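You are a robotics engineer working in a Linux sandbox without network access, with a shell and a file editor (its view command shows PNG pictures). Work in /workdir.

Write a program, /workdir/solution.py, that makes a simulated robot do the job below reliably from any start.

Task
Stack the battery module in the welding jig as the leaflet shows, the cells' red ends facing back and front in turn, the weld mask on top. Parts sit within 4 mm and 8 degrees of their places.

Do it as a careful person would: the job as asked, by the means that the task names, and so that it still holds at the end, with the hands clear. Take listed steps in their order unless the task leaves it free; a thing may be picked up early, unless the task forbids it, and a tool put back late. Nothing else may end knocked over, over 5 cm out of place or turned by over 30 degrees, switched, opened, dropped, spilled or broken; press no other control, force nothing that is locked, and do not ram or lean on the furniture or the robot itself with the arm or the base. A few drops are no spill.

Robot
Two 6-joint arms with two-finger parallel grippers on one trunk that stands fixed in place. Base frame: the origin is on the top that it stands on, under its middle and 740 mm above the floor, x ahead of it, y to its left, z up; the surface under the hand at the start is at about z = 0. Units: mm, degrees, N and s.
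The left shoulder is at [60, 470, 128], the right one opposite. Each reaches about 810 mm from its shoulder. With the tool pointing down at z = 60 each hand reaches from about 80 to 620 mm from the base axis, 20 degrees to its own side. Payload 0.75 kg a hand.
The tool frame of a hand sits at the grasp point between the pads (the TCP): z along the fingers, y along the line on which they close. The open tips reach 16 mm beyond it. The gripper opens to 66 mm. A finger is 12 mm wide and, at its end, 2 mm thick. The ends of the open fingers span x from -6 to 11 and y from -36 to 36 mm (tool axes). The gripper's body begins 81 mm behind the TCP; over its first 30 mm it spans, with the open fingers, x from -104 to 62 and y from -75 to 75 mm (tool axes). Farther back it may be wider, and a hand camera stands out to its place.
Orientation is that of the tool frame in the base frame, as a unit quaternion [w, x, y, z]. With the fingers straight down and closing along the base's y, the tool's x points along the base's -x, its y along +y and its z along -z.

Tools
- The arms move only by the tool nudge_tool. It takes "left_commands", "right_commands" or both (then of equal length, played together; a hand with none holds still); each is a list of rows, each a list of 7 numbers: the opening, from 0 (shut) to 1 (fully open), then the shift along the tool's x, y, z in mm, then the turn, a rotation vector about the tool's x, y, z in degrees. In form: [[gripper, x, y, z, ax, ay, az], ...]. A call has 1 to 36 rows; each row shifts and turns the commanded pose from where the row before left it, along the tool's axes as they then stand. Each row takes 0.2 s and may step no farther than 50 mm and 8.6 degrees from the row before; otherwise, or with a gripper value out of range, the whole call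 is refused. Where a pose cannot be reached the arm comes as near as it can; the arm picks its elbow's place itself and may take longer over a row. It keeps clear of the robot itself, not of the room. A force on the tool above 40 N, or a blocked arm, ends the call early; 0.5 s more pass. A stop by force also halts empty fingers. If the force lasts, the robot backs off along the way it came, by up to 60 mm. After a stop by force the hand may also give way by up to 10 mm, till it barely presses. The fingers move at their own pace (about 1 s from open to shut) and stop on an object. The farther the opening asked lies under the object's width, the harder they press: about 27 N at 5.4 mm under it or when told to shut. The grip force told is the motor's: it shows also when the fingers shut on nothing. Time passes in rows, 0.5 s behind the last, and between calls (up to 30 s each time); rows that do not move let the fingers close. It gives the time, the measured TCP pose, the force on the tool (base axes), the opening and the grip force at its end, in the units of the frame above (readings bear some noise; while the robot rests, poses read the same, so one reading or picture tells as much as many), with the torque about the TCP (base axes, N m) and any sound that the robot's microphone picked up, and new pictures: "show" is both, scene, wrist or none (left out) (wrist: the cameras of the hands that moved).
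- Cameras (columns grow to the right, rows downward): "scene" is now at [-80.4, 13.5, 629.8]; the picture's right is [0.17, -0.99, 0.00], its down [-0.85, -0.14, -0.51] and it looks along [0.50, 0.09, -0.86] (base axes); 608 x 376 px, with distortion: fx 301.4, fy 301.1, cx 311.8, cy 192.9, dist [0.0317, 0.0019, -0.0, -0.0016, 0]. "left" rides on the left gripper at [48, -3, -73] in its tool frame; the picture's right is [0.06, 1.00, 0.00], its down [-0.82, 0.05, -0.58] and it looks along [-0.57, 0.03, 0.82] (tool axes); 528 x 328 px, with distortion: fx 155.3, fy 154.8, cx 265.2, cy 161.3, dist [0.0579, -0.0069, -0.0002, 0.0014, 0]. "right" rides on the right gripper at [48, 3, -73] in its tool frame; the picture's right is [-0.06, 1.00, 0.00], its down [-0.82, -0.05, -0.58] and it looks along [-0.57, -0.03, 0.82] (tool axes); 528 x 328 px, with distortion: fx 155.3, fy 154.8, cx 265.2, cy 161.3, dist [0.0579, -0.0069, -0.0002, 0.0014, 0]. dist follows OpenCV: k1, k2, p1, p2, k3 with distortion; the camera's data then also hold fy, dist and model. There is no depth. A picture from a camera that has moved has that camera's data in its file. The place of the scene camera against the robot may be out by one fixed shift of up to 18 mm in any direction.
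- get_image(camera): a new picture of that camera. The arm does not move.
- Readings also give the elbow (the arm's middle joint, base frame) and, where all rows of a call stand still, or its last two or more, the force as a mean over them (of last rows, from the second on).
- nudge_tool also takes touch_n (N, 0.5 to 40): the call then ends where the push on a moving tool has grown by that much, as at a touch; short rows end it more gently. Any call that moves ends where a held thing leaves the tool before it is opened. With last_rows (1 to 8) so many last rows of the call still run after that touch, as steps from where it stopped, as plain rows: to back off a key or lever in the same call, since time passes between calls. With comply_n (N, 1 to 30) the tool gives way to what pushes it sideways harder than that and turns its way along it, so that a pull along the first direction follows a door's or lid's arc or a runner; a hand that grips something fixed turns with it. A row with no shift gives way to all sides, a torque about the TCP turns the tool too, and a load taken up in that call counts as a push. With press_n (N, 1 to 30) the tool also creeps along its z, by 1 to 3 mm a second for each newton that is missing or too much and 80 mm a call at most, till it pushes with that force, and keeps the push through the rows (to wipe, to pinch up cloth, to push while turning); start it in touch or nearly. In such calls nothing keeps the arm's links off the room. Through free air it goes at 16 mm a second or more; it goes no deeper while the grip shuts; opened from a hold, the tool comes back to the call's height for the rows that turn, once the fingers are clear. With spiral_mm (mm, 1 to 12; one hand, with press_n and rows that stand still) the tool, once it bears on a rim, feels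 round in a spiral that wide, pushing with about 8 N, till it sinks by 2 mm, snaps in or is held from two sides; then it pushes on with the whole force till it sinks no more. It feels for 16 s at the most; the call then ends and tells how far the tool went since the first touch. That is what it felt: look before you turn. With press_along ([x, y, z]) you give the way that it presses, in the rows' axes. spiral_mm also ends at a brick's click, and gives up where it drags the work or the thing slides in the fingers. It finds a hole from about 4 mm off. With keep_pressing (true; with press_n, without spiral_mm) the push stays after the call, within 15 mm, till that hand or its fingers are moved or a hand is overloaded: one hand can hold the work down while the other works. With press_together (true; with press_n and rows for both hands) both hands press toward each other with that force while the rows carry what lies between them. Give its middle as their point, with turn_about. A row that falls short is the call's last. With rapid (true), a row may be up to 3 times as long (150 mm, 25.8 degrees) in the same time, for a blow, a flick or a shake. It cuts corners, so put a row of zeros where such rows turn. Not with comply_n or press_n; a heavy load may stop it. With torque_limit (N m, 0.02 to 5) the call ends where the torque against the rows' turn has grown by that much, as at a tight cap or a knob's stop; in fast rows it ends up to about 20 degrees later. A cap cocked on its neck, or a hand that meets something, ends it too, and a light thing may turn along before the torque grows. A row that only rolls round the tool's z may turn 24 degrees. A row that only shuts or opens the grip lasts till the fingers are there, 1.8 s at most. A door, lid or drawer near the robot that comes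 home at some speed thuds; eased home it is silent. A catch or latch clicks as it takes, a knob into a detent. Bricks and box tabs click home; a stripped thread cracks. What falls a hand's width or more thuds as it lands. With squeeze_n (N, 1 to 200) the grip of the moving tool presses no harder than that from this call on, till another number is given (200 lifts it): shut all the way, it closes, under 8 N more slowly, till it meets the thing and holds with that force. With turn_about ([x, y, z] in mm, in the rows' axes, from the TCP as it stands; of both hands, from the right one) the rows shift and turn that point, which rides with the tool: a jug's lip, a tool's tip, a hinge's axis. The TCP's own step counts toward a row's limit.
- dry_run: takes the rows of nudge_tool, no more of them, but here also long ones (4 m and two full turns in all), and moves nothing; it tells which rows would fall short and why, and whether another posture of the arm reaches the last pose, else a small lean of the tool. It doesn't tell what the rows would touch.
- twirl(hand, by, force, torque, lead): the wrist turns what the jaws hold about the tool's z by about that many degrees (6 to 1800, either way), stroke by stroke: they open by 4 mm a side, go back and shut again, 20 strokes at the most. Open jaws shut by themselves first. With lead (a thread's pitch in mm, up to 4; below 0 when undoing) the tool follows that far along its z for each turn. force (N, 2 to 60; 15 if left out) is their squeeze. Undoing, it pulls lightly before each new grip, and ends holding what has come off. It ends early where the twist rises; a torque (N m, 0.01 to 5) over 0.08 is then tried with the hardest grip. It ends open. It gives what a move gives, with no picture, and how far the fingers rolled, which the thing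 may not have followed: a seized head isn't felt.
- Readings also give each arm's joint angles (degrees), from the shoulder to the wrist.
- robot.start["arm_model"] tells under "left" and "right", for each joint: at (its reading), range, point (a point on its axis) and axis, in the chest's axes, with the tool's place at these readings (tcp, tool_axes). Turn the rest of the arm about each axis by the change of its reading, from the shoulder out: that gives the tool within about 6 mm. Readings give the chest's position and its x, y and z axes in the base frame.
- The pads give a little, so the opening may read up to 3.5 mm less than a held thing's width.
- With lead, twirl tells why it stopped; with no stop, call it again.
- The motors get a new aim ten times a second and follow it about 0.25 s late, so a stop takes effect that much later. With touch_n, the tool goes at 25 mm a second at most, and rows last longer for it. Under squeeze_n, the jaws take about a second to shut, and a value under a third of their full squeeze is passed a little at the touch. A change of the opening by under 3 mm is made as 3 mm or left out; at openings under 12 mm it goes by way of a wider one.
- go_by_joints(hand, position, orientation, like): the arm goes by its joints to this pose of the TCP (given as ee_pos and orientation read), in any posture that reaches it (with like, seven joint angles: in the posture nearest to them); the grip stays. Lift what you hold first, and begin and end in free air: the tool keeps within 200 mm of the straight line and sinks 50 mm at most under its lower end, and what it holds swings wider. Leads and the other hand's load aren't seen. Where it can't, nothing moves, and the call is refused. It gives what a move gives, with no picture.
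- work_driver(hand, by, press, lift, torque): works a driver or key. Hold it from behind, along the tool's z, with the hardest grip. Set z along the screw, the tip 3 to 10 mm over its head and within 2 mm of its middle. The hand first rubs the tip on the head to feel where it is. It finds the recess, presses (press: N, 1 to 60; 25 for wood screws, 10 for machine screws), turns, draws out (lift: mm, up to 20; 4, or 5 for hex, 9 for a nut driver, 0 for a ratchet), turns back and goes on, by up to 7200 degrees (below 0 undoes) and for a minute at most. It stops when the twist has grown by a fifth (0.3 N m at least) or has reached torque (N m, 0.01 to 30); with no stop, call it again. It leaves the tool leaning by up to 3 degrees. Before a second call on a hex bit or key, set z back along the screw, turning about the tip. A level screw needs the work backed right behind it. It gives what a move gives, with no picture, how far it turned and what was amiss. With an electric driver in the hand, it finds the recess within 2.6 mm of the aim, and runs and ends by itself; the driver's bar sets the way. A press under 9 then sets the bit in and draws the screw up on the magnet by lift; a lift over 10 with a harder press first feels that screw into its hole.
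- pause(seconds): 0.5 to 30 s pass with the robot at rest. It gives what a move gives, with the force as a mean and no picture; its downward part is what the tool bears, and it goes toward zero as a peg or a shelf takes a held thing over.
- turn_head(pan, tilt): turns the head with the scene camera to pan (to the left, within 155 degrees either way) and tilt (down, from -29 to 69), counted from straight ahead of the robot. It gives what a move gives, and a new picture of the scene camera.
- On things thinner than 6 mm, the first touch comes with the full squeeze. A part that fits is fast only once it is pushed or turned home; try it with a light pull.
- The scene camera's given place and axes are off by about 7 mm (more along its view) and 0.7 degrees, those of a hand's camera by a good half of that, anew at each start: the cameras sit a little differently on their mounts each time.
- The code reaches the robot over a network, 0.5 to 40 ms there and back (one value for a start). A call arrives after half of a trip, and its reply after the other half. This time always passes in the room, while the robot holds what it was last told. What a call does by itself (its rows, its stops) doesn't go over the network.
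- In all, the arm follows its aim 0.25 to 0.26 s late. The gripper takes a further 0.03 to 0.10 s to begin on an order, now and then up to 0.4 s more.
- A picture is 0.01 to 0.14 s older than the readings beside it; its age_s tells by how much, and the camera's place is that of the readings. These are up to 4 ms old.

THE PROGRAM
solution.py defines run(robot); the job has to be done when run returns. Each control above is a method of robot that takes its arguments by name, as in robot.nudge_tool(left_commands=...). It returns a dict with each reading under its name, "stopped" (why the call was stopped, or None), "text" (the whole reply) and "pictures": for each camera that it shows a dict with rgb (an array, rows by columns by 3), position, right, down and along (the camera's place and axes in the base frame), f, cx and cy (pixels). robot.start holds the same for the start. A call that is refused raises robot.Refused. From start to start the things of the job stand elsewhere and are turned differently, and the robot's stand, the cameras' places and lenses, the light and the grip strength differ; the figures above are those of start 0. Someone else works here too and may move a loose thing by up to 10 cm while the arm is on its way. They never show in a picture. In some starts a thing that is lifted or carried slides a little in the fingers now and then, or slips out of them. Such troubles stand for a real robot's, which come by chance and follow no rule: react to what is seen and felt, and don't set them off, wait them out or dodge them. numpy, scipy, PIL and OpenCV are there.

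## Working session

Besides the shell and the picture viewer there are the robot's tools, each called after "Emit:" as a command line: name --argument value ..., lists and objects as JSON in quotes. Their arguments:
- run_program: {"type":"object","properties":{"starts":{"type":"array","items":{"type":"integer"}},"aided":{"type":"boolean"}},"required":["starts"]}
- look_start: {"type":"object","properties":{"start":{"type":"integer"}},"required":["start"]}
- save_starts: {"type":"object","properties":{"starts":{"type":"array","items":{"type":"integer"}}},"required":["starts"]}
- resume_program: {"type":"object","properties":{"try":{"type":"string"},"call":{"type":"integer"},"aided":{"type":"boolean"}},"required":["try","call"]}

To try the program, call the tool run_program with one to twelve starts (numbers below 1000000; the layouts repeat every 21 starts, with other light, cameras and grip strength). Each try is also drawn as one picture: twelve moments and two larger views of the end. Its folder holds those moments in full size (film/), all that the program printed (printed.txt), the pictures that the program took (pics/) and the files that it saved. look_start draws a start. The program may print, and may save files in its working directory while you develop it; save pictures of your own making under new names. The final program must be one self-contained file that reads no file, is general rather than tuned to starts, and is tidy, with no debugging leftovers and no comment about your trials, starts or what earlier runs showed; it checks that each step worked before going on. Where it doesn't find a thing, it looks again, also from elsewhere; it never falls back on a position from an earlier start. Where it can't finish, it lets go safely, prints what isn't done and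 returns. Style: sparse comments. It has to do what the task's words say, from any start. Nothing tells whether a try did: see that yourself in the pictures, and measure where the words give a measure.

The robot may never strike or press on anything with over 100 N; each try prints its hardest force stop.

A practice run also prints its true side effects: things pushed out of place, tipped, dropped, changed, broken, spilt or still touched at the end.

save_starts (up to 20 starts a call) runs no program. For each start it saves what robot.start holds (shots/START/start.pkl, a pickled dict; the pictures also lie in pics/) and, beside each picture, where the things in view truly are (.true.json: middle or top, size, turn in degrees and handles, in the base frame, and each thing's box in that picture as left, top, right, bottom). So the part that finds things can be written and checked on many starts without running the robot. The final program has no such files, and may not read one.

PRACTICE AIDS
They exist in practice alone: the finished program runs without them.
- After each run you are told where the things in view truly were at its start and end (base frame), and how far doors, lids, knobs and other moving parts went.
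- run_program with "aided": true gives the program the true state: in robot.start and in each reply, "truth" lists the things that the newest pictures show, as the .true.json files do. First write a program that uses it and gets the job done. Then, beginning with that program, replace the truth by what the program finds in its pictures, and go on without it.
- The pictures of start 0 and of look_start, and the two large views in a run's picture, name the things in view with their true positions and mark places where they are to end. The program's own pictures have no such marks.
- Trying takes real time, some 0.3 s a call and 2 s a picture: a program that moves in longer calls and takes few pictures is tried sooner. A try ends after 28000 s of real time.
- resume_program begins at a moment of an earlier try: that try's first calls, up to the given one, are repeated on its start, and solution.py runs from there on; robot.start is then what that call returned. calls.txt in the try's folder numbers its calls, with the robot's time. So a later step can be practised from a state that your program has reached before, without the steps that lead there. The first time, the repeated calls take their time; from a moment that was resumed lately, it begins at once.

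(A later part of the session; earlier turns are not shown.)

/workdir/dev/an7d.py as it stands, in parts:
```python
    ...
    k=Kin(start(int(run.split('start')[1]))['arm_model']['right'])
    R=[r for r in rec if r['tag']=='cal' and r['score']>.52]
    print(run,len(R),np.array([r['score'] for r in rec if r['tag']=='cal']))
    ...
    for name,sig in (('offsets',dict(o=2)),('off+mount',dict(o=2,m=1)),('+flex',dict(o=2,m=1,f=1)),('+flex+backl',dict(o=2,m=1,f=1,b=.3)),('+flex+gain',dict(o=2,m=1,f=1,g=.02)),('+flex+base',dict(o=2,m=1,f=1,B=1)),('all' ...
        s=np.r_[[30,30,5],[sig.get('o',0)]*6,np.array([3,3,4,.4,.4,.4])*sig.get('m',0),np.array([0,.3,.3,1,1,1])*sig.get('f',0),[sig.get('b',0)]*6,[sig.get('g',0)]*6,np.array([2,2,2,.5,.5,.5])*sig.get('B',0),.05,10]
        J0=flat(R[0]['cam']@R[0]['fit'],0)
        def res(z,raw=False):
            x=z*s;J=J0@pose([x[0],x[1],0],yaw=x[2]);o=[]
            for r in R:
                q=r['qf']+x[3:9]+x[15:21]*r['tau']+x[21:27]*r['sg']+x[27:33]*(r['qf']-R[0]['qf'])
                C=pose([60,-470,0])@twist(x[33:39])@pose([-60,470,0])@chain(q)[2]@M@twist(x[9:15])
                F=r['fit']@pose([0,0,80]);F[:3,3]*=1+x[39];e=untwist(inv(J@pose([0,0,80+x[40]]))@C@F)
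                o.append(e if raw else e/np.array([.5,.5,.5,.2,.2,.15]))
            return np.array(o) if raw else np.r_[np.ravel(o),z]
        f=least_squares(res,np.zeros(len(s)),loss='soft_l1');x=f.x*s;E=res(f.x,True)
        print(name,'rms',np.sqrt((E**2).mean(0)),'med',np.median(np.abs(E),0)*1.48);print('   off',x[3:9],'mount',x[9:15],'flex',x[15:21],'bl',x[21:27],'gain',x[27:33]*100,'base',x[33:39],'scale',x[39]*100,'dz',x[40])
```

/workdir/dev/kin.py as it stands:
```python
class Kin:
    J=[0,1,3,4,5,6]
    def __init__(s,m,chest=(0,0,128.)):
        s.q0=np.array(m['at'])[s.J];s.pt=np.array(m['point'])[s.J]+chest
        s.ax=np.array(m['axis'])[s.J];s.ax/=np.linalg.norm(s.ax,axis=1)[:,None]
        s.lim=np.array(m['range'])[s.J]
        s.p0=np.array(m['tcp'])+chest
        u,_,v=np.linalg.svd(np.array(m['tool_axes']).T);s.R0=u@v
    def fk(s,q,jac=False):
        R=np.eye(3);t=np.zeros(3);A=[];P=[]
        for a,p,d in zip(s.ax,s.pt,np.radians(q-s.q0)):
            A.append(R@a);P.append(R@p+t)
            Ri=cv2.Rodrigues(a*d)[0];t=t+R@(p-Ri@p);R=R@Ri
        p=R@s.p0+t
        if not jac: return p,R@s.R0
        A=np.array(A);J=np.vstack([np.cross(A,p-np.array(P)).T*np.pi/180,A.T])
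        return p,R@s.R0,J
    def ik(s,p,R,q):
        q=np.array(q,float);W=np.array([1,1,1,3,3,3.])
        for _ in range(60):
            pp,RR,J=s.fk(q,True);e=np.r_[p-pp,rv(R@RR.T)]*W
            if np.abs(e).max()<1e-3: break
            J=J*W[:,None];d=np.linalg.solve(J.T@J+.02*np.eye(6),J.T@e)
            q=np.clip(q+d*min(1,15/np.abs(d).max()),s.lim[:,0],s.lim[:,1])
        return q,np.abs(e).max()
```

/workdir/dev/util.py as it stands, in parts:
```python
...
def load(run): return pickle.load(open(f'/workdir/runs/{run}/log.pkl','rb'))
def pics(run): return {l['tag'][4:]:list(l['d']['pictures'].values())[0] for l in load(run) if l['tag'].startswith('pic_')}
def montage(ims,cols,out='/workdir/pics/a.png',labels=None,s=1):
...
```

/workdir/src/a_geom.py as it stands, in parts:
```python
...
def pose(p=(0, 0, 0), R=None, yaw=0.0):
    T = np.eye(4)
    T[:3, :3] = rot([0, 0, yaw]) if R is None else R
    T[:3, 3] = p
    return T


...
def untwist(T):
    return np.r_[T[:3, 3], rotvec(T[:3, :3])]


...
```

```bash
cd /workdir/dev; python3 - <<'E'
s=open('an7d.py').read()
s=s.replace("np.array([2,2,2,.5,.5,.5])*sig.get('B',0)]","np.array([2,2,2,.5,.5,.5])*sig.get('B',0),.05,10]")
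s=s.replace("e=untwist(inv(J@pose([0,0,80]))@C@r['fit']@pose([0,0,80]))","F=r['fit']@pose([0,0,80]);F[:3,3]*=1+x[39];e=untwist(inv(J@pose([0,0,80+x[40]]))@C@F)")
s=s.replace("'base',x[33:])","'base',x[33:39],'scale',x[39]*100,'dz',x[40])")
s=s.replace("r['score']>.42]","r['score']>.52]")
open('an7d.py','w').write(s)
E
python3 an7d.py
```

```text
007_start10 23 [0.62 0.57 0.7  0.66 0.57 0.66 0.57 0.63 0.7  0.67 0.6  0.64 0.59 0.65 0.56 0.57 0.6  0.62 0.6  0.61 0.63 0.61 0.51 0.65]
[0.   1.21 0.11 0.12 0.1  0.02] [ 0.    5.71  3.76 -0.01  0.14  0.  ]
offsets rms [1.26 0.98 0.73 0.37 0.27 0.12] med [1.32 1.29 0.71 0.29 0.26 0.12]
   off [-0.93 -0.7   0.03  3.2   0.7  -2.83] mount [-0. -0.  0.  0. -0. -0.] flex [-0. -0.  0.  0.  0.  0.] bl [0. 0. 0. 0. 0. 0.] gain [0. 0. 0. 0. 0. 0.] base [0. 0. 0. 0. 0. 0.] scale -3.4463123893196492 dz 4.309950481420145
off+mount rms [0.33 0.23 0.56 0.33 0.24 0.09] med [0.42 0.21 0.54 0.43 0.2  0.1 ]
   off [-0.96 -0.48  0.24  3.17  0.31 -2.92] mount [-1.51 -3.82  1.85 -0.17  0.18  0.06] flex [ 0. -0. -0. -0. -0.  0.] bl [ 0.  0.  0.  0. -0.  0.] gain [ 0.  0.  0. -0.  0. -0.] base [-0.  0.  0.  0.  0.  0.] scale -2.717967982763486 dz -3.2374791024109006
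+flex rms [0.36 0.22 0.54 0.31 0.22 0.09] med [0.43 0.25 0.57 0.4  0.14 0.1 ]
   off [-0.98 -0.3   1.16  3.21  0.26 -3.  ] mount [-1.52 -4.77  3.44 -0.18  0.18  0.06] flex [-0.   -0.02 -0.27  0.48  0.57  0.33] bl [-0. -0. -0.  0.  0.  0.] gain [ 0.  0. -0.  0.  0.  0.] base [0. 0. 0. 0. 0. 0.] scale -2.7236760690048323 dz -5.004536326159067
+flex+backl rms [0.34 0.21 0.55 0.31 0.22 0.09] med [0.43 0.21 0.57 0.41 0.17 0.11]
   off [-0.99 -0.25  1.36  3.23  0.24 -3.02] mount [-1.53 -4.65  3.21 -0.19  0.17  0.06] flex [-0.   -0.03 -0.32  0.43  0.57  0.31] bl [ 0.01  0.03 -0.02  0.    0.01 -0.04] gain [0. 0. 0. 0. 0. 0.] base [ 0. -0.  0. -0. -0.  0.] scale -2.73165001936697 dz -4.860898934855417
+flex+gain rms [0.29 0.24 0.52 0.26 0.21 0.11] med [0.27 0.34 0.52 0.28 0.19 0.09]
   off [-0.99  0.8   0.18  3.27  0.04 -2.89] mount [-1.63 -4.7   2.93 -0.15  0.2   0.07] flex [-0.   -0.09 -0.15  0.04  0.56  0.31] bl [-0. -0.  0. -0.  0.  0.] gain [-0.99  0.67  0.77 -0.72  0.57  0.02] base [ 0. -0. -0.  0. -0.  0.] scale -2.203346617580309 dz -8.264911969941934
+flex+base rms [0.23 0.26 0.41 0.28 0.18 0.09] med [0.3  0.27 0.34 0.32 0.14 0.08]
   off [-0.94 -0.9   0.28  2.88  0.24 -3.11] mount [-1.41 -4.44  2.98 -0.12  0.17  0.05] flex [-0.   -0.02 -0.08 -0.02  0.37  0.51] bl [ 0.  0.  0.  0. -0.  0.] gain [ 0.  0.  0.  0.  0. -0.] base [ 0.06 -0.01  0.19 -0.48  0.77 -0.05] scale -2.5793569550034494 dz -5.211785954932429
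all rms [0.22 0.25 0.39 0.24 0.17 0.09] med [0.22 0.2  0.29 0.25 0.11 0.1 ]
   off [-0.94 -0.64 -0.63  2.86  0.24 -2.95] mount [-1.51 -4.14  1.9  -0.12  0.19  0.07] flex [-0.    0.01 -0.02  0.06  0.38  0.44] bl [ 0.02  0.01  0.02 -0.    0.01 -0.01] gain [-0.47  0.2   1.13  0.38  0.7   0.02] base [ 0.06 -0.03  0.24 -0.75  0.87 -0.05] scale -1.7252675612868984 dz -7.51195629801615
007_start17 23 [0.57 0.56 0.63 0.6  0.58 0.61 0.64 0.64 0.6  0.62 0.58 0.62 0.54 0.59 0.59 0.6  0.57 0.62 0.57 0.62 0.64 0.63 0.49 0.6 ]
[0.   1.21 0.11 0.12 0.1  0.02] [ 0.    5.74  3.76 -0.01  0.14  0.  ]
offsets rms [1.59 2.04 1.17 0.49 0.17 0.15] med [1.97 2.18 0.91 0.38 0.2  0.15]
   off [ 0.4   0.55  0.16 -1.4  -0.95  1.4 ] mount [ 0. -0. -0. -0.  0.  0.] flex [-0. -0.  0. -0.  0. -0.] bl [-0. -0.  0. -0. -0.  0.] gain [0. 0. 0. 0. 0. 0.] base [0. 0. 0. 0. 0. 0.] scale -0.7287070471551731 dz -8.340789494181356
off+mount rms [0.28 0.29 1.   0.48 0.18 0.13] med [0.2  0.34 0.69 0.32 0.15 0.11]
   off [ 0.4   0.41 -0.13 -1.32 -0.52  1.21] mount [-1.14 -0.4   3.89 -0.15 -0.09  0.01] flex [-0.  0. -0.  0.  0.  0.] bl [-0.  0. -0.  0.  0.  0.] gain [0. 0. 0. 0. 0. 0.] base [0. 0. 0. 0. 0. 0.] scale -2.5518505627652637 dz -5.04603212020309
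+flex rms [0.28 0.29 1.02 0.47 0.13 0.12] med [0.15 0.32 0.63 0.28 0.15 0.11]
   off [ 0.4   0.13  0.21 -1.33 -0.62  1.23] mount [-1.15 -1.93  6.41 -0.19 -0.09  0.01] flex [-0.    0.02 -0.06  0.72  0.86  0.2 ] bl [ 0. -0.  0. -0. -0. -0.] gain [-0. -0. -0.  0.  0.  0.] base [0. 0. 0. 0. 0. 0.] scale -2.5054950802692306 dz -7.755018299712813
+flex+backl rms [0.27 0.29 1.04 0.47 0.13 0.12] med [0.19 0.33 0.57 0.3  0.16 0.12]
   off [ 0.4   0.19  0.1  -1.35 -0.61  1.21] mount [-1.16 -1.89  6.37 -0.18 -0.09  0.01] flex [ 0.    0.01 -0.03  0.69  0.87  0.2 ] bl [ 0.    0.01 -0.02  0.02 -0.01  0.  ] gain [ 0. -0. -0.  0. -0.  0.] base [ 0.  0. -0.  0.  0. -0.] scale -2.526057208519652 dz -7.61543726794679
+flex+gain rms [0.29 0.26 1.05 0.45 0.14 0.13] med [0.19 0.27 0.53 0.23 0.16 0.12]
   off [ 0.41  0.38 -0.31 -1.35 -0.56  1.33] mount [-1.22 -2.08  6.09 -0.19 -0.07  0.02] flex [ 0.    0.06 -0.04  0.65  0.85  0.3 ] bl [ 0. -0. -0.  0.  0. -0.] gain [-0.2   0.1   0.79 -0.05  0.29 -0.01] base [ 0. -0.  0. -0. -0.  0.] scale -1.8790519796392082 dz -9.656391873404822
+flex+base rms [0.29 0.27 1.02 0.47 0.13 0.12] med [0.2  0.27 0.63 0.33 0.16 0.11]
   off [ 0.38 -0.29  0.27 -1.25 -0.58  1.22] mount [-1.18 -1.49  5.76 -0.17 -0.09  0.01] flex [-0.    0.02 -0.07  0.51  0.65  0.26] bl [ 0.  0.  0.  0. -0.  0.] gain [-0. -0.  0.  0. -0. -0.] base [-0.05 -0.02  0.23 -0.44  0.12  0.02] scale -2.5286646681756384 dz -6.827328441412468
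all rms [0.26 0.27 1.07 0.45 0.12 0.13] med [0.16 0.25 0.41 0.23 0.15 0.12]
   off [ 0.39  0.03 -0.44 -1.27 -0.58  1.32] mount [-1.28 -1.31  4.95 -0.16 -0.07  0.03] flex [ 0.    0.04 -0.04  0.51  0.63  0.39] bl [ 0.01  0.02 -0.01  0.03 -0.    0.02] gain [-0.41  0.15  0.96  0.17  0.5  -0.02] base [-0.05 -0.03  0.27 -0.62  0.14  0.02] scale -1.8435256150606518 dz -8.848923517619866
```

```bash
cd /workdir
cd dev; python3 - <<'E'
from core import *
l=load('007_start10')[5]['d'];print({k:v for k,v in l.items() if k not in('pictures','text')});print({k:v for k,v in l['pictures']['right'].items() if k!='rgb'})
P=pics('005_start0')
montage([P[k]['rgb'][:210,40:490] for k in ('cell0','cell1','cell2','cell3','grip0','grip1','post','jigc1')],2,s=1.8)
E
```

```text
{'stopped': None, 'time': 7.0, 'left_ee_pos': [300.8, 348.0, 297.6], 'left_orientation': [-0.004, 0.001, 1.0, -0.004], 'left_contact_force': [2.5, -1.4, 2.1], 'left_moment': [0.0, 0.05, 0.06], 'left_gripper_width': 65.9, 'left_grasp_force': 0.0, 'left_joint angles': [26.5, -15.5, 0.0, 93.1, 0.7, 102.5, 26.4], 'left_elbow': [40.0, 479.8, 433.0], 'right_ee_pos': [247.1, -57.9, 201.2], 'right_orientation': [-0.003, 0.0, 1.0, 0.008], 'right_contact_force': [2.7, 5.1, 2.2], 'right_moment': [-0.07, 0.04, 0.04], 'right_gripper_width': 65.9, 'right_grasp_force': 0.1, 'right_joint angles': [65.3, 18.2, 0.0, 70.6, 0.7, 90.5, 65.3], 'right_elbow': [123.0, -333.9, 395.0], "right joints allow a turn about the tool's z of": [110.0, -240.0], 'chest position': [-0.0, 0.1, 128.1], 'chest axes': [[1.0, 0.0, 0.0], [0.0, 1.0, 0.0], [0.0, 0.0, 1.0]], 'head pan, tilt': [-9.6, 52.2]}
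{'position': array([200. , -56.9, 274.4]), 'right': array([0.06, 1.  , 0.02]), 'down': array([ 0.82, -0.06,  0.57]), 'along': array([ 0.57, -0.02, -0.82]), 'f': 155.3, 'cx': 265.2, 'cy': 161.3, 'fy': 154.8, 'dist': array([ 0.06, -0.01, -0.  ,  0.  ,  0.  ]), 'model': 'radial', 'age_s': 0.023}
```

View /workdir/pics/a.png

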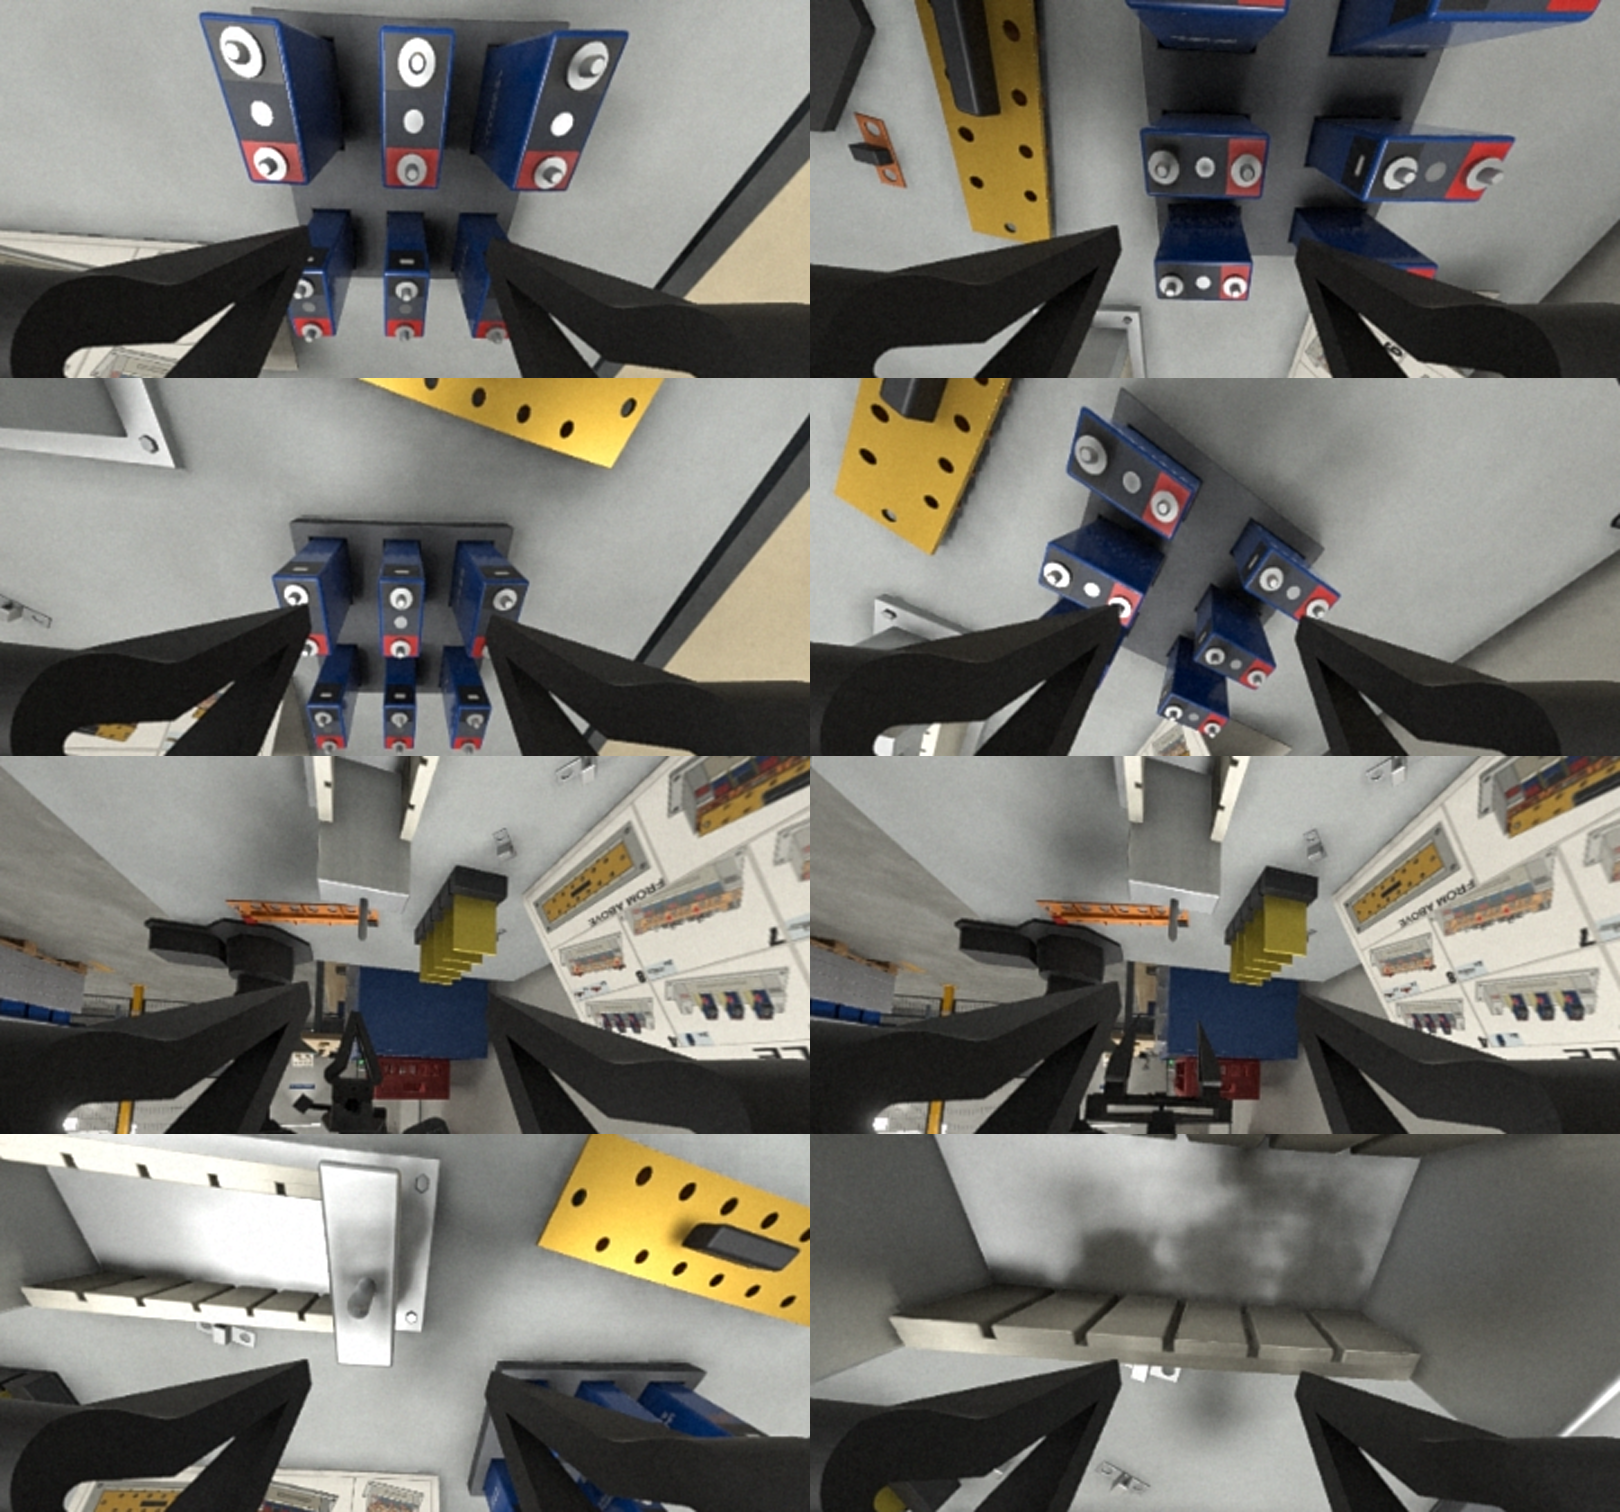

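```bash
cd /workdir/dev; python3 - <<'E'
from core import *
l=load('007_start10')[5]['d'];print(l['pictures']['right']['right'].tolist(),l['pictures']['right']['position'].tolist())
P=pics('005_start0');Q=pics('006_start10')
montage([P[k]['rgb'][:190,60:470] for k in ('mask0','mask1','mask2','term0')]+[Q[k]['rgb'][:190,60:470] for k in ('car0','car1','car2','car3','car4','car5')],2,s=2)
E
```

```text
[0.0596, 0.9981, 0.0156] [200.0, -56.9, 274.4]
```

View /workdir/pics/a.png

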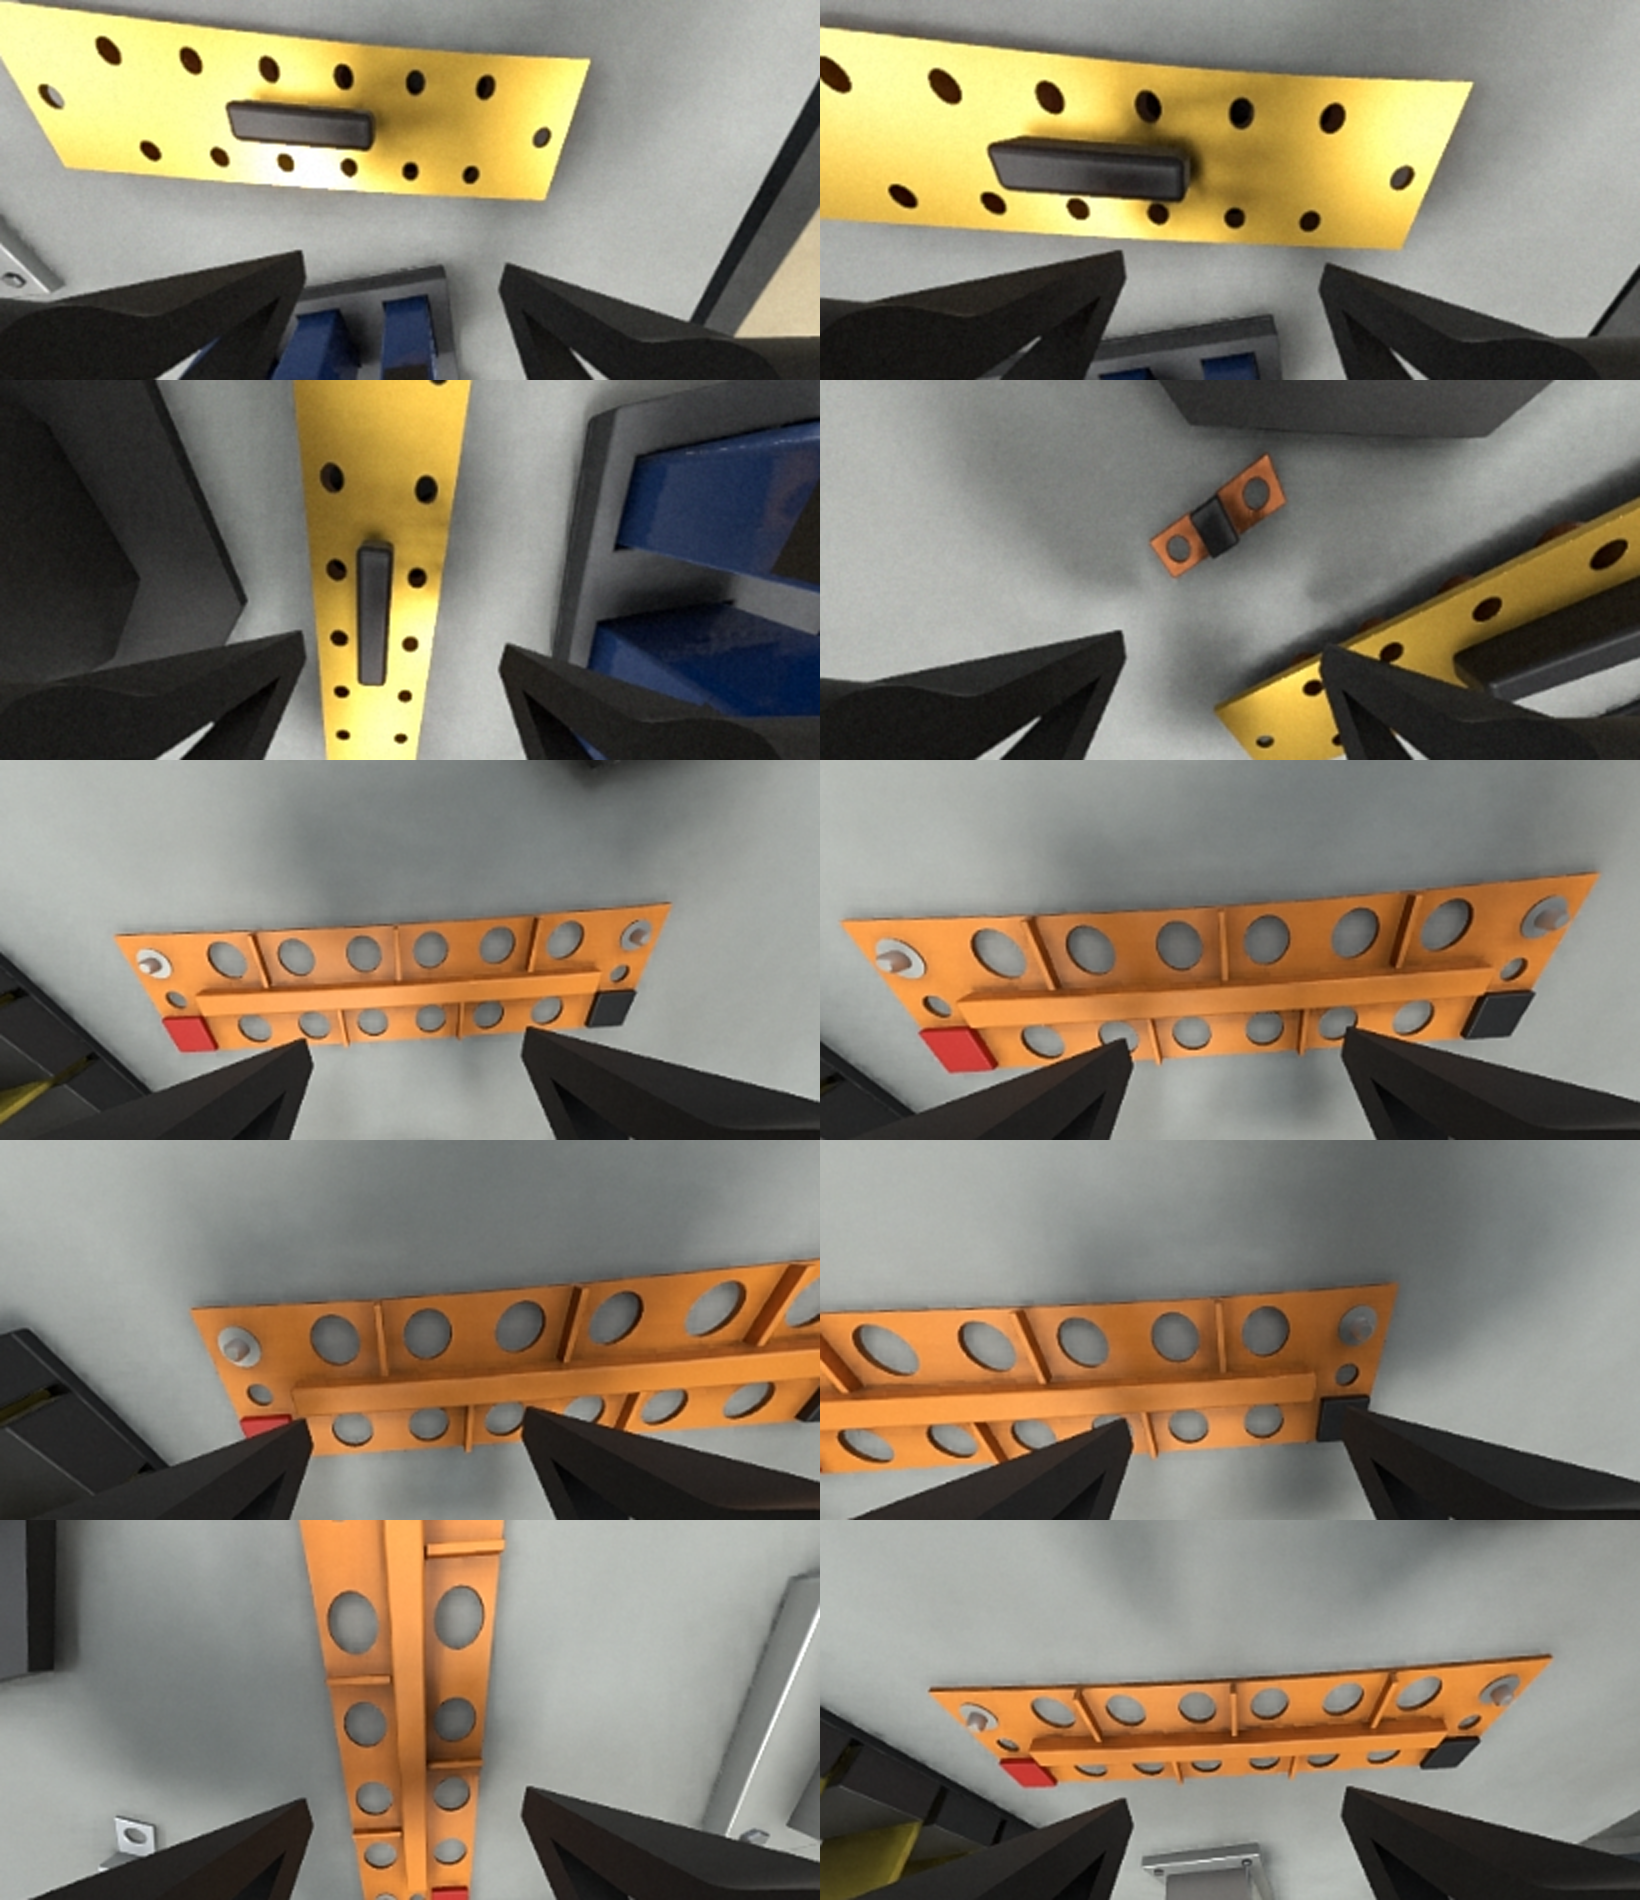

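```bash
cd /workdir/dev; python3 - <<'E'
from core import *
P=pics('005_start0');Q=pics('006_start10')
montage([Q[k]['rgb'][:230] for k in ('link0','link1','link2','rack0','rack1','rack2','rack3','fing1','fing2','fing3')],2,s=1.5)
for l in load('006_start10'):
    if l['tag'].startswith('pic_fing'): print(l['tag'],l['rd']['right_gripper_width'])
E
```

```text
pic_fing0 50.0
pic_fing1 32.9
pic_fing2 17.0
pic_fing3 0.0
```

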